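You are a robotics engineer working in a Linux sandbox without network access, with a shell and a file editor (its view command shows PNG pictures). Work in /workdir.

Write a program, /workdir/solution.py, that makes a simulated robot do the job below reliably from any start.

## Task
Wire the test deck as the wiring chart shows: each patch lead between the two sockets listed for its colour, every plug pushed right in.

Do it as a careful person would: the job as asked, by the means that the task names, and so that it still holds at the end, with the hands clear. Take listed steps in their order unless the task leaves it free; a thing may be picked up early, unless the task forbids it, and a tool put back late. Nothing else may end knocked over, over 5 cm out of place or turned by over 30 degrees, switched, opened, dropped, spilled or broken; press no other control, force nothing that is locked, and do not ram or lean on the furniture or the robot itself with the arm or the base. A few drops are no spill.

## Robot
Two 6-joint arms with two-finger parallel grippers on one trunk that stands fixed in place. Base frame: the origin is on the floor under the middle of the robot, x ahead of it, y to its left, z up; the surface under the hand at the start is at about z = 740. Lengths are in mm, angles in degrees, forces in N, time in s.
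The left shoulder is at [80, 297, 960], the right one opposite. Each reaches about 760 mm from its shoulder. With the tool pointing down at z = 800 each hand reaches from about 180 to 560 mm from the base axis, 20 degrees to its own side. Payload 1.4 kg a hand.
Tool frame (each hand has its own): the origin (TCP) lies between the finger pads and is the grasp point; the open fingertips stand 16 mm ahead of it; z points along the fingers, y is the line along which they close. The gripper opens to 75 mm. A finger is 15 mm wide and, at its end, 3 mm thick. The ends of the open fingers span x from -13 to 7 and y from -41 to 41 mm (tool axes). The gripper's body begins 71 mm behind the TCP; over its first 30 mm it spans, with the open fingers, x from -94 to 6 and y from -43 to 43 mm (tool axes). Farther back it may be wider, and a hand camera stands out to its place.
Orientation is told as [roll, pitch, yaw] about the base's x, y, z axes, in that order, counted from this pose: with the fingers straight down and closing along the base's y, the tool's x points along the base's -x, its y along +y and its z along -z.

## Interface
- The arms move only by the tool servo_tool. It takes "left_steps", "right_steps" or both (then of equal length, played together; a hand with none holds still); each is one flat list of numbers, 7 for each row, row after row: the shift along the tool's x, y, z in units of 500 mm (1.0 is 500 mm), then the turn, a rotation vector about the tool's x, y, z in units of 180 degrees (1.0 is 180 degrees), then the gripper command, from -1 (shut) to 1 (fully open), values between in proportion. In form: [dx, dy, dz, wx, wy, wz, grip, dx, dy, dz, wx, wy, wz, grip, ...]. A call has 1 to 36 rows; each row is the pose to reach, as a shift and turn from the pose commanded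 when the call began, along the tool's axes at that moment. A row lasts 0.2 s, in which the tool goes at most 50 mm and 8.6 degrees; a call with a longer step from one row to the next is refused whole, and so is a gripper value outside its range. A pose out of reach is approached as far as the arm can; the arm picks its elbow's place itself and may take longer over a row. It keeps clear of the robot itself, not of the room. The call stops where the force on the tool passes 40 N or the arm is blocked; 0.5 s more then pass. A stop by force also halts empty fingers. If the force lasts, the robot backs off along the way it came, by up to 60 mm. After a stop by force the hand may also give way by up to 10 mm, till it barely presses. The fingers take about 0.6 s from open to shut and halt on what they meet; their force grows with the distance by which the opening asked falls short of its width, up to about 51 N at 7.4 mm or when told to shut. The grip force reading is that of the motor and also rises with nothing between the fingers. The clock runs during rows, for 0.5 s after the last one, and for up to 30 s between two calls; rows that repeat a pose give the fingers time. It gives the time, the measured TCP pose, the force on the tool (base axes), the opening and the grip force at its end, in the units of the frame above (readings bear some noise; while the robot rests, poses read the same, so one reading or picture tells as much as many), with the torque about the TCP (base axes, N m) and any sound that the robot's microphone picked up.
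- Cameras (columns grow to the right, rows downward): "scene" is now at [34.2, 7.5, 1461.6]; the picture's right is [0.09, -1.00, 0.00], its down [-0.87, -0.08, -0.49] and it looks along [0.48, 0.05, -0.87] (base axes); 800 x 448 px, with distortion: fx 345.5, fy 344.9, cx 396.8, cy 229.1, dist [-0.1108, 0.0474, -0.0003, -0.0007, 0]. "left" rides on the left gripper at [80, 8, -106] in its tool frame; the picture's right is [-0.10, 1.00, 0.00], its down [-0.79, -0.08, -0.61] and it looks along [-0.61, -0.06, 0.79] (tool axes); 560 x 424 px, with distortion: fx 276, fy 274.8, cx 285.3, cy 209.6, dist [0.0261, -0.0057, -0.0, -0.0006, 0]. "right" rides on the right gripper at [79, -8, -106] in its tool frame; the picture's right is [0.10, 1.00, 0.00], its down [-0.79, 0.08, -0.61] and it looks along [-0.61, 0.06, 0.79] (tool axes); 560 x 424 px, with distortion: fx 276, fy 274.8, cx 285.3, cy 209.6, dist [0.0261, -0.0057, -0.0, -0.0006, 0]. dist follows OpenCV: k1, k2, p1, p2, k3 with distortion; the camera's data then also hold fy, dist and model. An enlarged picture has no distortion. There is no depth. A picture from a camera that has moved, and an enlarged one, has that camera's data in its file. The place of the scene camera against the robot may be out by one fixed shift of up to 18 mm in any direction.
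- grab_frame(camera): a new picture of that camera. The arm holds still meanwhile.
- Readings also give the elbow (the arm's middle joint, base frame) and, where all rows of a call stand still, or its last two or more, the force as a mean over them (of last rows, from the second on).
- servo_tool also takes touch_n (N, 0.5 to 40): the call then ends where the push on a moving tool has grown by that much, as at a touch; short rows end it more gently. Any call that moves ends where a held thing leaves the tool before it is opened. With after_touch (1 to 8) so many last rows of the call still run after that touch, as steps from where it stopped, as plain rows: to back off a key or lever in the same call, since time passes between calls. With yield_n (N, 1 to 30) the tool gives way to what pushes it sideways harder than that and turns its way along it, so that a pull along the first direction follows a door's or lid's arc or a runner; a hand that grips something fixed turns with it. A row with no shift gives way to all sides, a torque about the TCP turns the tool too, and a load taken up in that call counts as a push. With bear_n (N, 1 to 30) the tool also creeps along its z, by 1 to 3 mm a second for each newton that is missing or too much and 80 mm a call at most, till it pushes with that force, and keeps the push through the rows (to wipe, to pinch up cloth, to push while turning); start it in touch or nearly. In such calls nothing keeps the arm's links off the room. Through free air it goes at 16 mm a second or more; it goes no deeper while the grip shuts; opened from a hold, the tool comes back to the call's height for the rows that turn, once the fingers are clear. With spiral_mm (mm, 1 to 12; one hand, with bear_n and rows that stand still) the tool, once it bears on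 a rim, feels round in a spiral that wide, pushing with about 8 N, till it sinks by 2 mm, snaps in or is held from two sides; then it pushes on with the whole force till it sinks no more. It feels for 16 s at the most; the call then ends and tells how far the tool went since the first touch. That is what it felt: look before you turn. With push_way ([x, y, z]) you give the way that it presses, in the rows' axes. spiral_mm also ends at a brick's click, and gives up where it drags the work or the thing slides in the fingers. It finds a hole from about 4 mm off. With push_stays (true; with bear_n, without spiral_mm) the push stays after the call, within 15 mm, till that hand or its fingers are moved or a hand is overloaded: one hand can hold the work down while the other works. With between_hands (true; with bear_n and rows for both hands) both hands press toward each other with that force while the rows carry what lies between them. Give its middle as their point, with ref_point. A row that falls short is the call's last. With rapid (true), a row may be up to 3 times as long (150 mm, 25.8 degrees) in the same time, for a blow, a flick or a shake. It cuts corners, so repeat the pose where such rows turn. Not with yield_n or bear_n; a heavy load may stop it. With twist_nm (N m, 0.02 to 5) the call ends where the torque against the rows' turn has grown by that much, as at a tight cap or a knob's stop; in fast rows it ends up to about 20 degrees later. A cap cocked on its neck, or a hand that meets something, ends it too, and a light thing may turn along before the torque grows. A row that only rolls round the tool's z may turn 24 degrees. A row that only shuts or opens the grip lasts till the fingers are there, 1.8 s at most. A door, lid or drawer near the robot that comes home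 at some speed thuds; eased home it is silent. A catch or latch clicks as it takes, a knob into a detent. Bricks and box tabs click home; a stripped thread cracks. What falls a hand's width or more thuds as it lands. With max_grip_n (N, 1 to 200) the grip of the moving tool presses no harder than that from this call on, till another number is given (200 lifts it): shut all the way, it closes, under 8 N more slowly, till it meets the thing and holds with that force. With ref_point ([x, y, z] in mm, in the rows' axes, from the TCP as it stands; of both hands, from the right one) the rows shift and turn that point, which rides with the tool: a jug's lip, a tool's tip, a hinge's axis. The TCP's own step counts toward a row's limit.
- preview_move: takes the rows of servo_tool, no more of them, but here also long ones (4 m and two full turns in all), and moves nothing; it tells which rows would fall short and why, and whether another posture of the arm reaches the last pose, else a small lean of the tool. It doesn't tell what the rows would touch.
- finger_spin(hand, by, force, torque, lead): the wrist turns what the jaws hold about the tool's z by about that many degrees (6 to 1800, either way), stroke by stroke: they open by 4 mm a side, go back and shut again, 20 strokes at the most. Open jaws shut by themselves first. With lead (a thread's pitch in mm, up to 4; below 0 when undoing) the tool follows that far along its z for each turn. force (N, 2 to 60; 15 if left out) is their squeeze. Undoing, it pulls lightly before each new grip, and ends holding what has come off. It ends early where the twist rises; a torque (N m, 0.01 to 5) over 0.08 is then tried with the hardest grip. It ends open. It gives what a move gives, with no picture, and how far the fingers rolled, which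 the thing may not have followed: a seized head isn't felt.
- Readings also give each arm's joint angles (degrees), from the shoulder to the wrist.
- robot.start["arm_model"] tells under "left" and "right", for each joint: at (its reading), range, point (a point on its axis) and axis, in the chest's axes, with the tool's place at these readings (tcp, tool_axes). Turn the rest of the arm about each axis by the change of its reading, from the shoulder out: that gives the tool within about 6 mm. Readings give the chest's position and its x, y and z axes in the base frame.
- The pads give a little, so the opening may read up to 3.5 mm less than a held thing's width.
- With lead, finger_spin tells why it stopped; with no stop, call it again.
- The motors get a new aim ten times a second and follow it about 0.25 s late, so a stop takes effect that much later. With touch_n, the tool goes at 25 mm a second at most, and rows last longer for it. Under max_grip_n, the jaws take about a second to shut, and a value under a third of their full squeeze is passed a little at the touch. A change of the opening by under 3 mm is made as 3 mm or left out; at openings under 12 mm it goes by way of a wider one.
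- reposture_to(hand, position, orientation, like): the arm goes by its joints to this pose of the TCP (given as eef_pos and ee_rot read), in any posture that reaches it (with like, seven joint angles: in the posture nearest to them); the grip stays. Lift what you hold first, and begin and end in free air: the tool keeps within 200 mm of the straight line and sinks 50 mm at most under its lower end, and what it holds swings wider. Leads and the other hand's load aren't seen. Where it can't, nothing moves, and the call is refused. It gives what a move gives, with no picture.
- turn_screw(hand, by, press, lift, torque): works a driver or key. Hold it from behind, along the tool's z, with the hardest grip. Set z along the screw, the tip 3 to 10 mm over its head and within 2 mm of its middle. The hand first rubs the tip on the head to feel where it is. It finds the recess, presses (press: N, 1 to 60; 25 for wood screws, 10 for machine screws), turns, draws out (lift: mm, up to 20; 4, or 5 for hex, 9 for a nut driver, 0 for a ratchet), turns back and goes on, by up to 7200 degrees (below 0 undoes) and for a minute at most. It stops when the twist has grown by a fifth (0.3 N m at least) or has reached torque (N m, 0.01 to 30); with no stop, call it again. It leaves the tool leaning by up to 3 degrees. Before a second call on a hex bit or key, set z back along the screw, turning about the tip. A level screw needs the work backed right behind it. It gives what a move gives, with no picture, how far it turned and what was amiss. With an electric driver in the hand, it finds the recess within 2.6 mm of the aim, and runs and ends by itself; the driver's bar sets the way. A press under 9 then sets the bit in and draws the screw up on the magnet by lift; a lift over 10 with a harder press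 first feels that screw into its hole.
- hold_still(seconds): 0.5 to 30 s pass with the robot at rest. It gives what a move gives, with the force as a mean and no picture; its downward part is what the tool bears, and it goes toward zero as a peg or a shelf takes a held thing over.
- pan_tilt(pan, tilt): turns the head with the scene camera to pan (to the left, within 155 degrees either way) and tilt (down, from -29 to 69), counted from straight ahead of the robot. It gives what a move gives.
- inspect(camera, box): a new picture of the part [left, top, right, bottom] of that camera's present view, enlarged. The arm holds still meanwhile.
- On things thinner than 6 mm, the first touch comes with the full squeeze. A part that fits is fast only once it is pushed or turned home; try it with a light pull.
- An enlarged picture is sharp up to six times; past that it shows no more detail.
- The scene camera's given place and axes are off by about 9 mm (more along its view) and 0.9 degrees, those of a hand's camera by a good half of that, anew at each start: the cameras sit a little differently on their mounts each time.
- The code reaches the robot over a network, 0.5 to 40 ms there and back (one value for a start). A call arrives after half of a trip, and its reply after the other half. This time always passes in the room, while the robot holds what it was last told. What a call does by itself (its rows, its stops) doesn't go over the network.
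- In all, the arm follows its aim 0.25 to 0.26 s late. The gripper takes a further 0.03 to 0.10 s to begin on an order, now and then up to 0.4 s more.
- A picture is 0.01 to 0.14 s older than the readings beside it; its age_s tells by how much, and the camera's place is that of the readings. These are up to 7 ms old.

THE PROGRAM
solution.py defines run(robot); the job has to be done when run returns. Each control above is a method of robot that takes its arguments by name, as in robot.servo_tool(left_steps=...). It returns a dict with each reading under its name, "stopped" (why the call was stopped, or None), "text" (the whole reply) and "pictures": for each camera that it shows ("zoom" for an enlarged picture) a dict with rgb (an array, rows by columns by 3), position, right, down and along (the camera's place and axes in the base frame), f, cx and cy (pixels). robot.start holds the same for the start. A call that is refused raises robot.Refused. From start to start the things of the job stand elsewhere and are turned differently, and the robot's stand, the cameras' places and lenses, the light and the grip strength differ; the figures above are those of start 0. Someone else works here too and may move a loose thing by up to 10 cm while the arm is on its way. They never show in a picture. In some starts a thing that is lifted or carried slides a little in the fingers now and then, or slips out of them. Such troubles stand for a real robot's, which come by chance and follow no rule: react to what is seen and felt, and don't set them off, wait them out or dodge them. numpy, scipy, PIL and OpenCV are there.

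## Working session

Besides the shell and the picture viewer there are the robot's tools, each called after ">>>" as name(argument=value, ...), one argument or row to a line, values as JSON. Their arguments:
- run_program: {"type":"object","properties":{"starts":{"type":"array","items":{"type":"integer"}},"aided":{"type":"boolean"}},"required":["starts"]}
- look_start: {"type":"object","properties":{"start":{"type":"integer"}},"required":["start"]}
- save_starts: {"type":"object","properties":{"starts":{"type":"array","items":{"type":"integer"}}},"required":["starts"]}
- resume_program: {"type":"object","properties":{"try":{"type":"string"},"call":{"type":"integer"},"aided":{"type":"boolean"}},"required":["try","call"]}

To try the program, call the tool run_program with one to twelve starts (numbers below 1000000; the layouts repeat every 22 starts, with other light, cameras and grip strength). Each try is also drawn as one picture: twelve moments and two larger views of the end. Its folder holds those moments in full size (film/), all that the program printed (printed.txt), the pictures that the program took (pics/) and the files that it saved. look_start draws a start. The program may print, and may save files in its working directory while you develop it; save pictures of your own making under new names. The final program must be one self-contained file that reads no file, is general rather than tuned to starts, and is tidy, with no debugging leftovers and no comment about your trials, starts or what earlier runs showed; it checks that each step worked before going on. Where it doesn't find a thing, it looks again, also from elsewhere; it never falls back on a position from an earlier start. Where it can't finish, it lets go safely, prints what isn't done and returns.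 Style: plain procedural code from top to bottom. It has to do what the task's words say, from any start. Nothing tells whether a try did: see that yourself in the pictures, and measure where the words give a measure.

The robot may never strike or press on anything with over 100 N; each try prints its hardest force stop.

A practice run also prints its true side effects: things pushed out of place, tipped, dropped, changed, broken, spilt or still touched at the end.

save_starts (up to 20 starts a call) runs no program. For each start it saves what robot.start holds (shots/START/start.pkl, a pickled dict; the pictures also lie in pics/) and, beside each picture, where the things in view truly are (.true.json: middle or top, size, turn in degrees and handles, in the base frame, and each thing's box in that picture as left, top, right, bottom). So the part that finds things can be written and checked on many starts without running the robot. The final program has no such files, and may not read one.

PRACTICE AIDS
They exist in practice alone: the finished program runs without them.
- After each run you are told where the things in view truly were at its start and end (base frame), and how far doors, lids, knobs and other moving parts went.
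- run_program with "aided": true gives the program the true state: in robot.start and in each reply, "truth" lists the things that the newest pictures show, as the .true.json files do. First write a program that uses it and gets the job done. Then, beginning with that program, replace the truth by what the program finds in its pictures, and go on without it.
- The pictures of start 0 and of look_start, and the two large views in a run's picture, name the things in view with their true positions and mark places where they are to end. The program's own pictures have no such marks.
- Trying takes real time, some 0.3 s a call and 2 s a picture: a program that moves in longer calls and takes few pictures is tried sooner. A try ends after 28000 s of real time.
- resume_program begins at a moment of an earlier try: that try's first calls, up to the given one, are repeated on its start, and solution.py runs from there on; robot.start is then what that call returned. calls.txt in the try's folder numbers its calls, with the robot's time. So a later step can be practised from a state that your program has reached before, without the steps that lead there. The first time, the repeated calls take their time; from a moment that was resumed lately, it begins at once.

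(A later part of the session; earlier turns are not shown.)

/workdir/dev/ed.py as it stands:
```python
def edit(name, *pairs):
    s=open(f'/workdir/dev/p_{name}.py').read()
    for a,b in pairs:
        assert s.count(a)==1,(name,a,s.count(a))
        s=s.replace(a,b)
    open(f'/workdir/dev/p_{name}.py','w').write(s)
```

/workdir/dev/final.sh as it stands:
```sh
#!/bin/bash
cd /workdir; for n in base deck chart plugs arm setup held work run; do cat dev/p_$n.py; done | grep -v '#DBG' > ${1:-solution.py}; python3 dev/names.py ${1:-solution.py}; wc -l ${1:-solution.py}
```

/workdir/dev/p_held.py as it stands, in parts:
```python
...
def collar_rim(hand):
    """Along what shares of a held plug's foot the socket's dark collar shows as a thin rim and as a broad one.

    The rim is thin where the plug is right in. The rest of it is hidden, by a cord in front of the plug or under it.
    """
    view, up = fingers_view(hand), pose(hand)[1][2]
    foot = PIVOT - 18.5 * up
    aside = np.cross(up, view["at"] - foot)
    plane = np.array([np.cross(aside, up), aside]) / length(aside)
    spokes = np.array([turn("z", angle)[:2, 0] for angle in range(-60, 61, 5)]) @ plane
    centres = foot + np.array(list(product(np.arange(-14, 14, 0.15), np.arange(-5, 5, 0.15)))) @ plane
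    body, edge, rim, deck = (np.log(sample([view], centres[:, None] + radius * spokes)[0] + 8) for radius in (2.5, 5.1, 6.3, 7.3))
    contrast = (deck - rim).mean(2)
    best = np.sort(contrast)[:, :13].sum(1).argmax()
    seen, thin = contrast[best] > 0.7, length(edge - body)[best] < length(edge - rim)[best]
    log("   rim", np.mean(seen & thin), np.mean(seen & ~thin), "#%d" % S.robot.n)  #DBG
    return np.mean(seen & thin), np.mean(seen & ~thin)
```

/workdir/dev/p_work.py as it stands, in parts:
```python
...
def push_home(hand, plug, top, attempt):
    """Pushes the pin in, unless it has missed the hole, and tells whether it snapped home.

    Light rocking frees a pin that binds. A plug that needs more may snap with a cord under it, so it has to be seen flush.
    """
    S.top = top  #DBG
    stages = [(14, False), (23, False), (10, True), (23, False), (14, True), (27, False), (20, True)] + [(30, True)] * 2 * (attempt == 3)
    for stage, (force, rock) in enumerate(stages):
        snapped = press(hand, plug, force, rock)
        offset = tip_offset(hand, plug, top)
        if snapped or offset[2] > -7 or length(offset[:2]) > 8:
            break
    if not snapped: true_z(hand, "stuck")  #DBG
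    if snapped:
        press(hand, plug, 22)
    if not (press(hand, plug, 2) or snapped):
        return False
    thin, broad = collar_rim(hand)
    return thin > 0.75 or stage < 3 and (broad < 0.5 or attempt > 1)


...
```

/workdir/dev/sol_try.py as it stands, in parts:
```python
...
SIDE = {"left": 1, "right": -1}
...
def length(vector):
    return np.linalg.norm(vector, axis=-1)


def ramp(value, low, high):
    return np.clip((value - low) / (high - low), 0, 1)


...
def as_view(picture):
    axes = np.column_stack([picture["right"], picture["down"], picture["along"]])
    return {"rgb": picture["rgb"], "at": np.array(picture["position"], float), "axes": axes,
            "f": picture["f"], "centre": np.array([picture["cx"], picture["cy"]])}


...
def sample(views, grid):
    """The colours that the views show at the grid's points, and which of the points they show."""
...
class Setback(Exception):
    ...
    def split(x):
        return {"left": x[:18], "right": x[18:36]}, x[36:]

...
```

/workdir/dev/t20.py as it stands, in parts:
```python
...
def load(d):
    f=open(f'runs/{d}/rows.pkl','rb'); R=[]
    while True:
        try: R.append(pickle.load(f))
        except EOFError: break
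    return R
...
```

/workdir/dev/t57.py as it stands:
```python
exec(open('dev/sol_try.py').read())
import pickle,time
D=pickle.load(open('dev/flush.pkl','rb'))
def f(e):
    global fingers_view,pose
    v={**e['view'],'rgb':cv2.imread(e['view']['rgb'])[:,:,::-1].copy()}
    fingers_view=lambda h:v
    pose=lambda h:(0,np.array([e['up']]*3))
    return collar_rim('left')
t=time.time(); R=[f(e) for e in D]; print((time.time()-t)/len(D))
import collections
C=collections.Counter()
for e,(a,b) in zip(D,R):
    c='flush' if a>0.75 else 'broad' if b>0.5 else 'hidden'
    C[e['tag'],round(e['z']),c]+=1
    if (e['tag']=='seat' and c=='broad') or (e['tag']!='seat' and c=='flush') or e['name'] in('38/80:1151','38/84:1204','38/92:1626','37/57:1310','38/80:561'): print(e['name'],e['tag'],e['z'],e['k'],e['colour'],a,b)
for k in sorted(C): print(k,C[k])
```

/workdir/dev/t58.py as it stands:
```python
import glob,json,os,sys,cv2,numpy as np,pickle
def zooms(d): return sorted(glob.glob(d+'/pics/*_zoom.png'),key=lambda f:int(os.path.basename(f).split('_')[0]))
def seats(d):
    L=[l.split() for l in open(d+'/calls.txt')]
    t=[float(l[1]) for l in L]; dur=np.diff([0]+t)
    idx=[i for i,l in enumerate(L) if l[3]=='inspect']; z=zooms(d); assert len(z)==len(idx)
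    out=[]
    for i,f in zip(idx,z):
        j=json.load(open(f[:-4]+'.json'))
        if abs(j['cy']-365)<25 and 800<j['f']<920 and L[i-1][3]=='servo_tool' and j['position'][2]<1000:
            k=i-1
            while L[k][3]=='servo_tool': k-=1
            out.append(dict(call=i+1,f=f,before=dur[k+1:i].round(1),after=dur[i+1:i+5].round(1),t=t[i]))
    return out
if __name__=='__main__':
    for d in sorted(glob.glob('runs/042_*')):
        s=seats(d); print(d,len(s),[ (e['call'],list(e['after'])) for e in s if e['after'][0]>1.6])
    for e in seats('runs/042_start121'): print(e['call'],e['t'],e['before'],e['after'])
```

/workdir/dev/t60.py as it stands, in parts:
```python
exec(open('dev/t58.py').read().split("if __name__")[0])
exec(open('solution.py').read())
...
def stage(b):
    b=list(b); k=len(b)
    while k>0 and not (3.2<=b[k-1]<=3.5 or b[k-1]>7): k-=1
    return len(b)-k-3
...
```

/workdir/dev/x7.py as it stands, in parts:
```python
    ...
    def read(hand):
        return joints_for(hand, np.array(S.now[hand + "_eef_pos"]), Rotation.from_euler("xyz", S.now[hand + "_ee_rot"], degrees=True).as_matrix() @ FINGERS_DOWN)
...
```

```bash
cd /workdir; cp dev/p_work.py dev/p_work_042.bak; cp dev/p_held.py dev/p_held_042.bak; python3 - <<'E'
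exec(open('dev/ed.py').read())
edit('held',
('''    The rim is thin where the plug is right in. The rest of it is hidden, by a cord in front of the plug or under it.
''','''    The rim is thin where the plug is right in, though less so in a slanting view. The rest of it is hidden, by a cord
    in front of the plug or under it.
'''),
('''    body, edge, rim, deck = (np.log(sample([view], centres[:, None] + radius * spokes)[0] + 8) for radius in (2.5, 5.1, 6.3, 7.3))
''','''    slanting = ramp(length(aside) / ((view["at"] - foot) @ up), 1, 2.2)
    body, edge, rim, deck = (np.log(sample([view], centres[:, None] + radius * spokes)[0] + 8) for radius in (2.5, 5.1 - 0.8 * slanting, 6.3, 7.3))
'''))
edit('work',
('''    Light rocking frees a pin that binds. A plug that needs more may snap with a cord under it, so it has to be seen flush.
''','''    Rocking frees a pin that binds. But a rocked plug may snap with a cord under it, so it has to be seen to sit flush.
'''),
('stage < 3 and (broad','stage < 2 and (broad'))
E
dev/final.sh | grep -v "unused local"; diff dev/sol_042.py solution.py; cp solution.py dev/sol_try.py; cp solution.py dev/sol_043.py
cat > dev/t61.py <<'E'
exec(open('dev/t60.py').read().split("def measure")[0])
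def one(job):
    global fingers_view,pose
    n,e=job
    j=json.load(open(e['f'][:-4]+'.json')); j['rgb']=cv2.imread(e['f'])[:,:,::-1].copy(); v=as_view(j)
    res=[]
    for h in SIDE:
        axes=v['axes']@M[h]['axes'].T
        fingers_view=lambda _:{**v,'at':M[h]['at'],'axes':M[h]['axes']}; pose=lambda _:(0,axes)
        res.append(collar_rim(h))
    return '%d:%d'%(n,e['call']),stage(e['before']),max(res,key=sum)
from multiprocessing import Pool
for name,k,(a,b) in Pool(2).map(one,[(n,e) for n in range(112,124) for e in seats('runs/042_start%d'%n)]):
    if not (a>0.75 or k<2 and b<0.5): print('reject',name,k,a,b)
E
python3 dev/t61.py; python3 dev/t57.py | grep -v "'hidden'\|'broad'"
```

```text
unused globals ['run']
{}
1455 solution.py
821c821,822
<     The rim is thin where the plug is right in. The rest of it is hidden, by a cord in front of the plug or under it.
---
>     The rim is thin where the plug is right in, though less so in a slanting view. The rest of it is hidden, by a cord
>     in front of the plug or under it.
829c830,831
<     body, edge, rim, deck = (np.log(sample([view], centres[:, None] + radius * spokes)[0] + 8) for radius in (2.5, 5.1, 6.3, 7.3))
---
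>     slanting = ramp(length(aside) / ((view["at"] - foot) @ up), 1, 2.2)
>     body, edge, rim, deck = (np.log(sample([view], centres[:, None] + radius * spokes)[0] + 8) for radius in (2.5, 5.1 - 0.8 * slanting, 6.3, 7.3))
1120c1122
<     Light rocking frees a pin that binds. A plug that needs more may snap with a cord under it, so it has to be seen flush.
---
>     Rocking frees a pin that binds. But a rocked plug may snap with a cord under it, so it has to be seen to sit flush.
1133c1135
<     return thin > 0.75 or stage < 3 and (broad < 0.5 or attempt > 1)
---
>     return thin > 0.75 or stage < 2 and (broad < 0.5 or attempt > 1)
reject 112:334 6 0.0 0.32
reject 113:407 3 0.16 0.04
reject 116:219 6 0.12 0.84
reject 117:454 6 0.16 0.84
reject 118:155 2 0.04 0.56
reject 120:991 2 0.52 0.24
reject 121:908 2 0.2 0.04
reject 123:339 4 0.08 0.92
reject 123:362 3 0.28 0.0
0.1502117730201559
37/57:1310 seat -1.0 4 orange 1.0 0.0
37/60:670 seat 783.0 2 white 0.16 0.84
37/68:1157 seat -1.0 2 green 0.04 0.96
38/73:1017 seat 782.0 4 yellow 0.48 0.52
38/80:561 seat -1.0 4 black 1.0 0.0
38/80:1151 seat -1.0 6 orange 0.0 1.0
38/84:1204 seat -1.0 6 orange 0.32 0.36
38/92:1626 seat -1.0 3 orange 0.16 0.84
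('seat', -1, 'flush') 143
('seat', 781, 'flush') 216
('seat', 782, 'flush') 5
```

>>> run_program(
  starts=[124,125,126,127,128,129,130,131,132,133,134,135],
)

```text
start 124: the program ran to its end; ended at 2184 s after 1267 calls; force stops 2, the hardest at 46 N; side effects: none; picture: runs/043_start124/film.png
truly, at the start (base frame, mm): blue patch lead middle [404.0, 392.0, 743.0]; blue banana plug middle [305.0, 399.0, 746.0], turned -79.0 degrees; blue banana plug middle [315.0, 348.0, 746.0], turned -79.0 degrees; red patch lead middle [534.0, 345.0, 743.0]; red banana plug middle [437.0, 325.0, 746.0], turned -63.0 degrees; red banana plug middle [460.0, 279.0, 746.0], turned -65.0 degrees; white patch lead middle [484.0, -265.0, 743.0]; white banana plug middle [403.0, -243.0, 746.0], turned -99.0 degrees; white banana plug middle [394.0, -295.0, 746.0], turned -99.0 degrees; yellow patch lead middle [375.0, -336.0, 743.0]; yellow banana plug middle [275.0, -330.0, 746.0], turned -76.0 degrees; yellow banana plug middle [287.0, -380.0, 746.0], turned -76.0 degrees; purple patch lead middle [658.0, 399.0, 743.0]; purple banana plug middle [565.0, 432.0, 746.0], turned -93.0 degrees; purple banana plug middle [560.0, 365.0, 746.0], turned -84.0 degrees; black patch lead middle [626.0, 276.0, 743.0]
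truly, at the end (base frame, mm): blue patch lead middle [434.0, -187.0, 821.0]; blue banana plug middle [475.0, -139.0, 781.0], turned 132.0 degrees; blue banana plug middle [375.0, -139.0, 781.0], turned -88.0 degrees; red patch lead middle [441.0, 131.0, 796.0]; red banana plug middle [375.0, 82.0, 781.0], turned -50.0 degrees; red banana plug middle [475.0, 125.0, 781.0], turned 109.0 degrees; white patch lead middle [423.0, 156.0, 811.0]; white banana plug middle [475.0, 81.0, 781.0], turned -55.0 degrees; white banana plug middle [375.0, 125.0, 781.0], turned 72.0 degrees; yellow patch lead middle [443.0, -59.0, 816.0]; yellow banana plug middle [375.0, -51.0, 781.0], turned -104.0 degrees; yellow banana plug middle [475.0, -7.0, 781.0], turned 37.0 degrees; purple patch lead middle [480.0, -49.0, 806.0]; purple banana plug middle [475.0, -95.0, 781.0], turned -148.0 degrees; purple banana plug middle [475.0, 37.0, 781.0], turned 43.0 degrees; black patch lead middle [437.0, 211.0, 807.0]
Setback with the white lead: a move was stopped.
Setback with the white lead: its plug couldn't be turned upright.
Setback with the green lead: its plug isn't between the fingers.

start 125: the program ran to its end; ended at 2054 s after 1161 calls; force stops 0; side effects: none; picture: runs/043_start125/film.png
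truly, at the start (base frame, mm): blue patch lead middle [334.0, 343.0, 743.0]; blue banana plug middle [240.0, 375.0, 746.0], turned -94.0 degrees; blue banana plug middle [236.0, 324.0, 746.0], turned -94.0 degrees; red patch lead middle [350.0, 216.0, 743.0]; red banana plug middle [264.0, 265.0, 746.0], turned -104.0 degrees; red banana plug middle [251.0, 215.0, 746.0], turned -104.0 degrees; white patch lead middle [430.0, -316.0, 742.0]; white banana plug middle [360.0, -310.0, 746.0], turned -81.0 degrees; white banana plug middle [368.0, -361.0, 746.0], turned -81.0 degrees; yellow patch lead middle [375.0, -444.0, 743.0]; yellow banana plug middle [286.0, -399.0, 746.0], turned -102.0 degrees; yellow banana plug middle [275.0, -449.0, 746.0], turned -102.0 degrees; purple patch lead middle [678.0, 280.0, 743.0]; black patch lead middle [570.0, 185.0, 743.0]; black banana plug middle [480.0, 225.0, 746.0], turned -101.0 degrees; black banana plug middle [470.0, 174.0, 746.0], turned -101.0 degrees
truly, at the end (base frame, mm): blue patch lead middle [402.0, -219.0, 797.0]; blue banana plug middle [325.0, -189.0, 781.0], turned -107.0 degrees; blue banana plug middle [425.0, -189.0, 781.0], turned -69.0 degrees; red patch lead middle [399.0, 87.0, 796.0]; red banana plug middle [425.0, 75.0, 781.0], turned -39.0 degrees; red banana plug middle [325.0, 31.0, 781.0], turned -50.0 degrees; white patch lead middle [377.0, 66.0, 809.0]; white banana plug middle [425.0, 31.0, 781.0], turned -78.0 degrees; white banana plug middle [325.0, 75.0, 781.0], turned -93.0 degrees; yellow patch lead middle [378.0, -110.0, 809.0]; yellow banana plug middle [325.0, -101.0, 781.0], turned -115.0 degrees; yellow banana plug middle [425.0, -57.0, 781.0], turned 23.0 degrees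; purple patch lead middle [395.0, -106.0, 808.0]; purple banana plug middle [425.0, -145.0, 781.0], turned -165.0 degrees; purple banana plug middle [425.0, -13.0, 781.0], turned -69.0 degrees; black patch lead middle [391.0, 147.0, 785.0]
Setback with the white lead: a move was stopped.

start 126: the program ran to its end; ended at 1954 s after 1097 calls; force stops 0; side effects: none; picture: runs/043_start126/film.png
truly, at the start (base frame, mm): blue patch lead middle [437.0, 231.0, 743.0]; blue banana plug middle [367.0, 302.0, 746.0], turned -120.0 degrees; blue banana plug middle [341.0, 257.0, 746.0], turned -120.0 degrees; red patch lead middle [399.0, 169.0, 742.0]; red banana plug middle [314.0, 214.0, 746.0], turned -84.0 degrees; red banana plug middle [320.0, 163.0, 746.0], turned -84.0 degrees; white patch lead middle [386.0, -358.0, 743.0]; white banana plug middle [310.0, -332.0, 746.0], turned -112.0 degrees; white banana plug middle [291.0, -380.0, 746.0], turned -112.0 degrees; yellow patch lead middle [471.0, -382.0, 743.0]; yellow banana plug middle [377.0, -349.0, 746.0], turned -94.0 degrees; yellow banana plug middle [373.0, -401.0, 746.0], turned -94.0 degrees; purple patch lead middle [574.0, 330.0, 743.0]; purple banana plug middle [478.0, 304.0, 746.0], turned -59.0 degrees; purple banana plug middle [505.0, 259.0, 746.0], turned -60.0 degrees; black patch lead middle [558.0, 158.0, 743.0]
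truly, at the end (base frame, mm): blue patch lead middle [376.0, -290.0, 800.0]; blue banana plug middle [325.0, -239.0, 781.0], turned -118.0 degrees; blue banana plug middle [425.0, -239.0, 781.0], turned 40.0 degrees; red patch lead middle [408.0, 4.0, 797.0]; red banana plug middle [425.0, 26.0, 781.0], turned 159.0 degrees; red banana plug middle [325.0, -19.0, 781.0], turned -52.0 degrees; white patch lead middle [379.0, 24.0, 803.0]; white banana plug middle [325.0, 25.0, 781.0], turned -51.0 degrees; white banana plug middle [425.0, -19.0, 781.0], turned -29.0 degrees; yellow patch lead middle [386.0, -177.0, 815.0]; yellow banana plug middle [425.0, -107.0, 781.0], turned 117.0 degrees; yellow banana plug middle [325.0, -151.0, 781.0], turned -109.0 degrees; purple patch lead middle [432.0, -157.0, 803.0]; purple banana plug middle [425.0, -195.0, 781.0], turned -167.0 degrees; purple banana plug middle [425.0, -63.0, 781.0], turned 42.0 degrees; black patch lead middle [376.0, 110.0, 806.0]
Setback with the white lead: it wasn't where it had been seen.

start 127: the program ran to its end; ended at 1918 s after 1084 calls; force stops 0; side effects: none; picture: runs/043_start127/film.png
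truly, at the start (base frame, mm): blue patch lead middle [453.0, 465.0, 743.0]; blue banana plug middle [354.0, 471.0, 746.0], turned -79.0 degrees; blue banana plug middle [364.0, 420.0, 746.0], turned -79.0 degrees; red patch lead middle [363.0, 284.0, 743.0]; red banana plug middle [275.0, 265.0, 746.0], turned -76.0 degrees; red banana plug middle [287.0, 215.0, 746.0], turned -76.0 degrees; white patch lead middle [491.0, -290.0, 743.0]; white banana plug middle [399.0, -251.0, 746.0], turned -98.0 degrees; white banana plug middle [392.0, -303.0, 746.0], turned -98.0 degrees; yellow patch lead middle [386.0, -162.0, 743.0]; yellow banana plug middle [288.0, -176.0, 746.0], turned -61.0 degrees; yellow banana plug middle [313.0, -221.0, 746.0], turned -61.0 degrees; purple banana plug middle [582.0, 499.0, 746.0], turned -112.0 degrees; purple banana plug middle [563.0, 451.0, 746.0], turned -112.0 degrees; black patch lead middle [726.0, 329.0, 743.0]; black banana plug middle [629.0, 348.0, 746.0], turned -86.0 degrees
truly, at the end (base frame, mm): blue patch lead middle [440.0, -128.0, 810.0]; blue banana plug middle [375.0, -89.0, 781.0], turned -108.0 degrees; blue banana plug middle [475.0, -89.0, 781.0], turned -72.0 degrees; red patch lead middle [416.0, 196.0, 807.0]; red banana plug middle [375.0, 131.0, 781.0], turned -50.0 degrees; red banana plug middle [475.0, 175.0, 781.0], turned 113.0 degrees; white patch lead middle [431.0, 172.0, 798.0]; white banana plug middle [375.0, 175.0, 781.0], turned -125.0 degrees; white banana plug middle [475.0, 131.0, 781.0], turned 38.0 degrees; yellow patch lead middle [467.0, 11.0, 810.0]; yellow banana plug middle [375.0, -1.0, 781.0], turned -108.0 degrees; yellow banana plug middle [475.0, 43.0, 781.0],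 turned -70.0 degrees; purple patch lead middle [468.0, 43.0, 805.0]; purple banana plug middle [475.0, -45.0, 781.0], turned 123.0 degrees; purple banana plug middle [475.0, 87.0, 781.0], turned -12.0 degrees; black patch lead middle [443.0, 251.0, 791.0]
Setback with the orange lead: a move was stopped.

start 128: the program ran to its end; ended at 2527 s after 1731 calls; force stops 0; side effects: pc orange lead a on the floor; pc orange lead b on the floor; picture: runs/043_start128/film.png
truly, at the start (base frame, mm): blue patch lead middle [407.0, 448.0, 743.0]; blue banana plug middle [310.0, 466.0, 746.0], turned -86.0 degrees; blue banana plug middle [314.0, 414.0, 746.0], turned -86.0 degrees; red patch lead middle [476.0, 320.0, 743.0]; red banana plug middle [377.0, 330.0, 746.0], turned -80.0 degrees; red banana plug middle [386.0, 278.0, 746.0], turned -80.0 degrees; white patch lead middle [372.0, -236.0, 743.0]; white banana plug middle [302.0, -166.0, 746.0], turned -120.0 degrees; white banana plug middle [276.0, -211.0, 746.0], turned -120.0 degrees; yellow patch lead middle [518.0, -343.0, 743.0]; yellow banana plug middle [440.0, -282.0, 746.0], turned -113.0 degrees; yellow banana plug middle [420.0, -330.0, 746.0], turned -113.0 degrees; purple patch lead middle [739.0, 369.0, 743.0]; purple banana plug middle [645.0, 336.0, 746.0], turned -86.0 degrees; black patch lead middle [656.0, 340.0, 743.0]; black banana plug middle [576.0, 328.0, 746.0], turned -87.0 degrees
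truly, at the end (base frame, mm): blue patch lead middle [440.0, -129.0, 810.0]; blue banana plug middle [375.0, -89.0, 781.0], turned -110.0 degrees; blue banana plug middle [475.0, -89.0, 781.0], turned -71.0 degrees; red patch lead middle [430.0, 181.0, 805.0]; red banana plug middle [375.0, 131.0, 781.0], turned -53.0 degrees; red banana plug middle [475.0, 175.0, 781.0], turned 164.0 degrees; white patch lead middle [449.0, 192.0, 830.0]; white banana plug middle [375.0, 175.0, 781.0], turned -26.0 degrees; white banana plug middle [475.0, 131.0, 781.0], turned 82.0 degrees; yellow patch lead middle [426.0, -13.0, 819.0]; yellow banana plug middle [475.0, 43.0, 781.0], turned -49.0 degrees; yellow banana plug middle [375.0, -1.0, 781.0], turned -116.0 degrees; purple patch lead middle [510.0, 21.0, 830.0]; purple banana plug middle [475.0, 87.0, 781.0], turned 89.0 degrees; purple banana plug middle [475.0, -45.0, 781.0], turned -86.0 degrees; black patch lead middle [448.0, 246.0, 817.0]
Setback with the orange lead: no part of it was found where a hand can take it.
Setback with the orange lead: no part of it was found where a hand can take it.
Setback with the orange lead: no part of it was found where a hand can take it.
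Setback with the orange lead: no part of it was found where a hand can take it.
Setback with the orange lead: no part of it was found where a hand can take it.
Setback with the orange lead: no part of it was found where a hand can take it.
Setback with the orange lead: no part of it was found where a hand can take it.
Setback with the orange lead: no part of it was found where a hand can take it.
Setback with the orange lead: no part of it was found where a hand can take it.
Setback with the orange lead: no part of it was found where a hand can take it.
Setback with the orange lead: no part of it was found where a hand can take it.
Setback with the orange lead: no part of it was found where a hand can take it.
Setback with the orange lead: no part of it was found where a hand can take it.
Setback with the orange lead: no part of it was found where a hand can take it.
Setback with the orange lead: no part of it was found where a hand can take it.
Setback with the orange lead: no part of it was found where a hand can take it.
Setback with the orange lead: no part of it was found where a hand can take it.
Setback with the orange lead: no part of it was found where a hand can take it.
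Setback with the orange lead: no part of it was found where a hand can take it.
Setback with the orange lead: no part of it was found where a hand can take it.
Setback with the orange lead: no part of it was found where a hand can take it.
Setback with the orange lead: no part of it was found where a hand can take it.
Setback with the orange lead: no part of it was found where a hand can take it.
Not done: the orange lead isn't in socket 12.
Not done: the orange lead isn't in socket 13.

start 129: the program ran to its end; ended at 1990 s after 1136 calls; force stops 0; side effects: none; picture: runs/043_start129/film.png
truly, at the start (base frame, mm): blue patch lead middle [426.0, 490.0, 743.0]; blue banana plug middle [338.0, 537.0, 746.0], turned -103.0 degrees; blue banana plug middle [327.0, 486.0, 746.0], turned -103.0 degrees; red patch lead middle [434.0, 359.0, 743.0]; red banana plug middle [365.0, 429.0, 746.0], turned -119.0 degrees; red banana plug middle [338.0, 386.0, 746.0], turned -122.0 degrees; white patch lead middle [526.0, -168.0, 743.0]; white banana plug middle [455.0, -149.0, 746.0], turned -106.0 degrees; white banana plug middle [441.0, -199.0, 746.0], turned -106.0 degrees; yellow patch lead middle [428.0, -233.0, 743.0]; yellow banana plug middle [352.0, -168.0, 746.0], turned -113.0 degrees; yellow banana plug middle [332.0, -215.0, 746.0], turned -113.0 degrees; purple patch lead middle [704.0, 444.0, 743.0]; purple banana plug middle [621.0, 500.0, 746.0], turned -109.0 degrees; purple banana plug middle [605.0, 450.0, 746.0], turned -109.0 degrees; black patch lead middle [720.0, 350.0, 744.0]
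truly, at the end (base frame, mm): blue patch lead middle [485.0, -53.0, 807.0]; blue banana plug middle [525.0, -39.0, 781.0], turned 130.0 degrees; blue banana plug middle [425.0, -39.0, 781.0], turned -87.0 degrees; red patch lead middle [478.0, 238.0, 808.0]; red banana plug middle [525.0, 225.0, 781.0], turned -146.0 degrees; red banana plug middle [425.0, 181.0, 781.0], turned -55.0 degrees; white patch lead middle [491.0, 235.0, 818.0]; white banana plug middle [525.0, 181.0, 781.0], turned 161.0 degrees; white banana plug middle [425.0, 225.0, 781.0], turned -109.0 degrees; yellow patch lead middle [511.0, 79.0, 800.0]; yellow banana plug middle [425.0, 49.0, 781.0], turned -42.0 degrees; yellow banana plug middle [525.0, 93.0, 781.0], turned 157.0 degrees; purple patch lead middle [562.0, 73.0, 842.0]; purple banana plug middle [525.0, 5.0, 781.0], turned -63.0 degrees; purple banana plug middle [525.0, 137.0, 781.0], turned -66.0 degrees; black patch lead middle [470.0, 308.0, 810.0]
Setback with the purple lead: its plug isn't between the fingers.
Setback with the yellow lead: the left hand can't reach [ 361. -173.  798.].
Setback with the blue lead: the left hand was held up.

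start 130: the program ran to its end; ended at 1896 s after 1085 calls; force stops 1, the hardest at 40 N; side effects: none; picture: runs/043_start130/film.png
truly, at the start (base frame, mm): blue patch lead middle [457.0, 419.0, 743.0]; blue banana plug middle [359.0, 402.0, 746.0], turned -65.0 degrees; blue banana plug middle [381.0, 355.0, 746.0], turned -65.0 degrees; red patch lead middle [419.0, 223.0, 743.0]; red banana plug middle [334.0, 224.0, 746.0], turned -95.0 degrees; red banana plug middle [330.0, 172.0, 746.0], turned -95.0 degrees; white patch lead middle [427.0, -278.0, 743.0]; white banana plug middle [346.0, -220.0, 746.0], turned -111.0 degrees; white banana plug middle [328.0, -269.0, 746.0], turned -111.0 degrees; yellow patch lead middle [525.0, -344.0, 743.0]; yellow banana plug middle [435.0, -332.0, 746.0], turned -57.0 degrees; yellow banana plug middle [463.0, -374.0, 746.0], turned -58.0 degrees; black patch lead middle [689.0, 316.0, 743.0]; black banana plug middle [591.0, 301.0, 746.0], turned -66.0 degrees; black banana plug middle [612.0, 253.0, 746.0], turned -66.0 degrees; orange patch lead middle [655.0, -231.0, 743.0]
truly, at the end (base frame, mm): blue patch lead middle [493.0, -175.0, 808.0]; blue banana plug middle [425.0, -139.0, 781.0], turned -113.0 degrees; blue banana plug middle [525.0, -139.0, 781.0], turned -66.0 degrees; red patch lead middle [471.0, 131.0, 799.0]; red banana plug middle [525.0, 125.0, 781.0], turned 159.0 degrees; red banana plug middle [425.0, 81.0, 781.0], turned -46.0 degrees; white patch lead middle [488.0, 135.0, 820.0]; white banana plug middle [525.0, 81.0, 781.0], turned 150.0 degrees; white banana plug middle [425.0, 125.0, 781.0], turned -62.0 degrees; yellow patch lead middle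 [469.0, -1.0, 794.0]; yellow banana plug middle [525.0, -7.0, 781.0], turned 164.0 degrees; yellow banana plug middle [425.0, -51.0, 781.0], turned 144.0 degrees; purple patch lead middle [549.0, -19.0, 803.0]; purple banana plug middle [525.0, 37.0, 781.0], turned 72.0 degrees; purple banana plug middle [525.0, -95.0, 781.0], turned -13.0 degrees; black patch lead middle [487.0, 192.0, 794.0]
Setback with the black lead: the left hand can't reach [604. 316. 828.].
Setback with the green lead: its plug isn't between the fingers.

start 131: the program ran to its end; ended at 1944 s after 1091 calls; force stops 1, the hardest at 44 N; side effects: none; picture: runs/043_start131/film.png
truly, at the start (base frame, mm): blue patch lead middle [479.0, 336.0, 743.0]; blue banana plug middle [401.0, 398.0, 746.0], turned -113.0 degrees; blue banana plug middle [380.0, 350.0, 746.0], turned -113.0 degrees; red patch lead middle [410.0, 248.0, 743.0]; red banana plug middle [324.0, 286.0, 746.0], turned -107.0 degrees; red banana plug middle [309.0, 237.0, 746.0], turned -107.0 degrees; white patch lead middle [384.0, -281.0, 743.0]; white banana plug middle [301.0, -226.0, 746.0], turned -108.0 degrees; white banana plug middle [285.0, -275.0, 746.0], turned -108.0 degrees; yellow patch lead middle [495.0, -328.0, 743.0]; yellow banana plug middle [425.0, -253.0, 746.0], turned -103.0 degrees; yellow banana plug middle [413.0, -303.0, 746.0], turned -103.0 degrees; purple patch lead middle [708.0, 377.0, 743.0]; purple banana plug middle [609.0, 368.0, 746.0], turned -100.0 degrees; black patch lead middle [612.0, 327.0, 743.0]; black banana plug middle [510.0, 325.0, 746.0], turned -67.0 degrees
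truly, at the end (base frame, mm): blue patch lead middle [442.0, -176.0, 807.0]; blue banana plug middle [375.0, -139.0, 781.0], turned -109.0 degrees; blue banana plug middle [475.0, -139.0, 781.0], turned -69.0 degrees; red patch lead middle [444.0, 107.0, 804.0]; red banana plug middle [475.0, 125.0, 781.0], turned 94.0 degrees; red banana plug middle [375.0, 81.0, 781.0], turned -48.0 degrees; white patch lead middle [434.0, 141.0, 822.0]; white banana plug middle [475.0, 81.0, 781.0], turned 169.0 degrees; white banana plug middle [375.0, 125.0, 781.0], turned -60.0 degrees; yellow patch lead middle [426.0, -26.0, 800.0]; yellow banana plug middle [475.0, -7.0, 781.0], turned -127.0 degrees; yellow banana plug middle [375.0, -51.0, 781.0], turned -119.0 degrees; purple patch lead middle [460.0, -51.0, 802.0]; purple banana plug middle [475.0, -95.0, 781.0], turned -133.0 degrees; purple banana plug middle [475.0, 37.0, 781.0], turned -44.0 degrees; black patch lead middle [436.0, 210.0, 805.0]
Setback with the purple lead: something is in the right hand's way.
Setback with the purple lead: a move was stopped.

start 132: the program ran to its end; ended at 1877 s after 1051 calls; force stops 0; side effects: none; picture: runs/043_start132/film.png
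truly, at the start (base frame, mm): blue patch lead middle [514.0, 423.0, 743.0]; blue banana plug middle [436.0, 484.0, 746.0], turned -113.0 degrees; blue banana plug middle [416.0, 436.0, 746.0], turned -113.0 degrees; red patch lead middle [368.0, 391.0, 743.0]; red banana plug middle [273.0, 423.0, 746.0], turned -94.0 degrees; red banana plug middle [270.0, 371.0, 746.0], turned -94.0 degrees; white patch lead middle [366.0, -228.0, 743.0]; white banana plug middle [303.0, -151.0, 746.0], turned -126.0 degrees; white banana plug middle [273.0, -193.0, 746.0], turned -126.0 degrees; yellow patch lead middle [429.0, -280.0, 744.0]; yellow banana plug middle [345.0, -230.0, 746.0], turned -105.0 degrees; yellow banana plug middle [327.0, -282.0, 746.0], turned -104.0 degrees; purple patch lead middle [625.0, 510.0, 743.0]; purple banana plug middle [527.0, 523.0, 746.0], turned -82.0 degrees; purple banana plug middle [534.0, 471.0, 746.0], turned -82.0 degrees; black patch lead middle [693.0, 356.0, 743.0]
truly, at the end (base frame, mm): blue patch lead middle [437.0, -78.0, 805.0]; blue banana plug middle [375.0, -39.0, 781.0], turned -108.0 degrees; blue banana plug middle [475.0, -39.0, 781.0], turned -66.0 degrees; red patch lead middle [449.0, 204.0, 799.0]; red banana plug middle [475.0, 225.0, 781.0], turned 110.0 degrees; red banana plug middle [375.0, 181.0, 781.0], turned -55.0 degrees; white patch lead middle [434.0, 238.0, 816.0]; white banana plug middle [375.0, 225.0, 781.0], turned -41.0 degrees; white banana plug middle [475.0, 181.0, 781.0], turned -29.0 degrees; yellow patch lead middle [467.0, 40.0, 818.0]; yellow banana plug middle [475.0, 93.0, 781.0], turned -177.0 degrees; yellow banana plug middle [375.0, 49.0, 781.0], turned -58.0 degrees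; purple patch lead middle [471.0, 86.0, 805.0]; purple banana plug middle [475.0, 5.0, 781.0], turned 138.0 degrees; purple banana plug middle [475.0, 137.0, 781.0], turned -21.0 degrees; black patch lead middle [461.0, 281.0, 805.0]

start 133: the program ran to its end; ended at 1864 s after 1052 calls; force stops 0; side effects: none; picture: runs/043_start133/film.png
truly, at the start (base frame, mm): blue patch lead middle [386.0, 398.0, 743.0]; blue banana plug middle [289.0, 420.0, 746.0], turned -87.0 degrees; blue banana plug middle [291.0, 368.0, 746.0], turned -88.0 degrees; red patch lead middle [472.0, 240.0, 743.0]; red banana plug middle [396.0, 297.0, 746.0], turned -120.0 degrees; red banana plug middle [370.0, 252.0, 746.0], turned -120.0 degrees; white patch lead middle [398.0, -226.0, 743.0]; white banana plug middle [305.0, -193.0, 746.0], turned -94.0 degrees; white banana plug middle [301.0, -245.0, 746.0], turned -94.0 degrees; yellow patch lead middle [528.0, -390.0, 743.0]; yellow banana plug middle [440.0, -344.0, 746.0], turned -103.0 degrees; yellow banana plug middle [429.0, -394.0, 746.0], turned -103.0 degrees; purple patch lead middle [516.0, 386.0, 744.0]; purple banana plug middle [418.0, 392.0, 746.0], turned -80.0 degrees; purple banana plug middle [427.0, 341.0, 746.0], turned -80.0 degrees; black patch lead middle [607.0, 364.0, 743.0]
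truly, at the end (base frame, mm): blue patch lead middle [443.0, -177.0, 793.0]; blue banana plug middle [375.0, -139.0, 781.0], turned -142.0 degrees; blue banana plug middle [475.0, -139.0, 781.0], turned -70.0 degrees; red patch lead middle [410.0, 151.0, 807.0]; red banana plug middle [375.0, 81.0, 781.0], turned -37.0 degrees; red banana plug middle [475.0, 125.0, 781.0], turned 110.0 degrees; white patch lead middle [421.0, 150.0, 818.0]; white banana plug middle [375.0, 125.0, 781.0], turned -73.0 degrees; white banana plug middle [475.0, 81.0, 781.0], turned 71.0 degrees; yellow patch lead middle [443.0, -68.0, 818.0]; yellow banana plug middle [375.0, -51.0, 781.0], turned -120.0 degrees; yellow banana plug middle [475.0, -7.0, 781.0], turned -2.0 degrees; purple patch lead middle [488.0, -50.0, 804.0]; purple banana plug middle [475.0, -95.0, 781.0], turned -152.0 degrees; purple banana plug middle [475.0, 37.0, 781.0], turned 81.0 degrees; black patch lead middle [435.0, 196.0, 793.0]
Setback with the orange lead: its plug isn't between the fingers.
Setback with the orange lead: its plug isn't between the fingers.

start 134: the program ran to its end; ended at 2132 s after 1245 calls; force stops 0; side effects: none; picture: runs/043_start134/film.png
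truly, at the start (base frame, mm): blue patch lead middle [411.0, 486.0, 743.0]; blue banana plug middle [309.0, 492.0, 746.0], turned -72.0 degrees; blue banana plug middle [325.0, 443.0, 746.0], turned -72.0 degrees; red patch lead middle [329.0, 374.0, 743.0]; red banana plug middle [230.0, 366.0, 746.0], turned -70.0 degrees; red banana plug middle [248.0, 317.0, 746.0], turned -70.0 degrees; white patch lead middle [401.0, -233.0, 743.0]; white banana plug middle [325.0, -196.0, 746.0], turned -121.0 degrees; white banana plug middle [298.0, -240.0, 746.0], turned -121.0 degrees; yellow patch lead middle [480.0, -287.0, 743.0]; yellow banana plug middle [386.0, -252.0, 746.0], turned -93.0 degrees; yellow banana plug middle [383.0, -304.0, 746.0], turned -93.0 degrees; purple patch lead middle [650.0, 416.0, 743.0]; purple banana plug middle [562.0, 463.0, 746.0], turned -103.0 degrees; purple banana plug middle [550.0, 412.0, 746.0], turned -103.0 degrees; black patch lead middle [583.0, 291.0, 743.0]
truly, at the end (base frame, mm): blue patch lead middle [381.0, -127.0, 793.0]; blue banana plug middle [325.0, -89.0, 781.0], turned -130.0 degrees; blue banana plug middle [425.0, -89.0, 781.0], turned 19.0 degrees; red patch lead middle [413.0, 119.0, 805.0]; red banana plug middle [425.0, 175.0, 781.0], turned -124.0 degrees; red banana plug middle [325.0, 131.0, 781.0], turned -55.0 degrees; white patch lead middle [372.0, 192.0, 811.0]; white banana plug middle [425.0, 131.0, 781.0], turned 165.0 degrees; white banana plug middle [325.0, 175.0, 781.0], turned -41.0 degrees; yellow patch lead middle [390.0, -13.0, 820.0]; yellow banana plug middle [325.0, -1.0, 781.0], turned -108.0 degrees; yellow banana plug middle [425.0, 43.0, 781.0], turned 17.0 degrees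; purple patch lead middle [404.0, 58.0, 797.0]; purple banana plug middle [425.0, -45.0, 781.0], turned -62.0 degrees; purple banana plug middle [425.0, 87.0, 781.0], turned -23.0 degrees; black patch lead middle [360.0, 215.0, 840.0]
Setback with the purple lead: its plug isn't between the fingers.
Setback with the blue lead: a move was stopped.
Setback with the orange lead: a move was stopped.
Setback with the orange lead: it wasn't where it had been seen.
Setback with the orange lead: it wasn't where it had been seen.

start 135: the program ran to its end; ended at 1842 s after 1035 calls; force stops 0; side effects: none; picture: runs/043_start135/film.png
truly, at the start (base frame, mm): blue patch lead middle [470.0, 482.0, 743.0]; blue banana plug middle [368.0, 496.0, 746.0], turned -58.0 degrees; blue banana plug middle [396.0, 452.0, 746.0], turned -58.0 degrees; red patch lead middle [387.0, 283.0, 743.0]; red banana plug middle [301.0, 308.0, 746.0], turned -106.0 degrees; red banana plug middle [287.0, 258.0, 746.0], turned -106.0 degrees; white patch lead middle [372.0, -217.0, 743.0]; white banana plug middle [279.0, -181.0, 746.0], turned -96.0 degrees; white banana plug middle [274.0, -232.0, 746.0], turned -96.0 degrees; yellow patch lead middle [517.0, -261.0, 743.0]; yellow banana plug middle [417.0, -262.0, 746.0], turned -74.0 degrees; yellow banana plug middle [431.0, -312.0, 746.0], turned -74.0 degrees; purple patch lead middle [637.0, 450.0, 743.0]; purple banana plug middle [540.0, 471.0, 746.0], turned -87.0 degrees; purple banana plug middle [543.0, 419.0, 746.0], turned -87.0 degrees; black patch lead middle [656.0, 380.0, 743.0]
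truly, at the end (base frame, mm): blue patch lead middle [447.0, -129.0, 804.0]; blue banana plug middle [375.0, -89.0, 781.0], turned -109.0 degrees; blue banana plug middle [475.0, -89.0, 781.0], turned 179.0 degrees; red patch lead middle [421.0, 190.0, 800.0]; red banana plug middle [475.0, 175.0, 781.0], turned -160.0 degrees; red banana plug middle [375.0, 131.0, 781.0], turned -22.0 degrees; white patch lead middle [445.0, 196.0, 802.0]; white banana plug middle [375.0, 175.0, 781.0], turned -27.0 degrees; white banana plug middle [475.0, 131.0, 781.0], turned 54.0 degrees; yellow patch lead middle [442.0, -9.0, 816.0]; yellow banana plug middle [375.0, -1.0, 781.0], turned -116.0 degrees; yellow banana plug middle [475.0, 43.0, 781.0], turned 65.0 degrees; purple patch lead middle [519.0, 31.0, 805.0]; purple banana plug middle [475.0, -45.0, 781.0], turned -174.0 degrees; purple banana plug middle [475.0, 87.0, 781.0], turned -162.0 degrees; black patch lead middle [447.0, 244.0, 794.0]
```

```bash
cd /workdir; cmp solution.py dev/sol_043.py && echo same; cat > dev/t62.py <<'E'
exec(open('dev/t58.py').read().split("if __name__")[0])
def tile(e,tag):
    im=cv2.imread(e['f']); h,w=im.shape[:2]
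    im=im[int(.36*h):int(.80*h),int(.29*w):int(.65*w)].astype(float)
    im=(255*(im/np.percentile(im,98)).clip(0,1)**0.6).astype(np.uint8); im=cv2.resize(im,(180,165),interpolation=cv2.INTER_CUBIC)
    cv2.putText(im,'%s:%d'%(tag,e['call']),(2,14),0,.5,(0,0,255),2); return im
for out,ns in (('v1',range(124,128)),('v2',range(128,132)),('v3',range(132,136))):
    ims=[]
    for n in ns:
        s=[tile(e,n) for e in seats('runs/043_start%d'%n)]; print(n,len(s))
        ims+=s+[s[0]*0]*(-len(s)%11)
    cv2.imwrite('dev/%s.png'%out,np.vstack([np.hstack(ims[i:i+11]) for i in range(0,len(ims),11)]))
E
python3 dev/t62.py
```

```text
same
124 18
125 17
126 18
127 16
128 15
129 16
130 16
131 16
132 17
133 16
134 18
135 17
```

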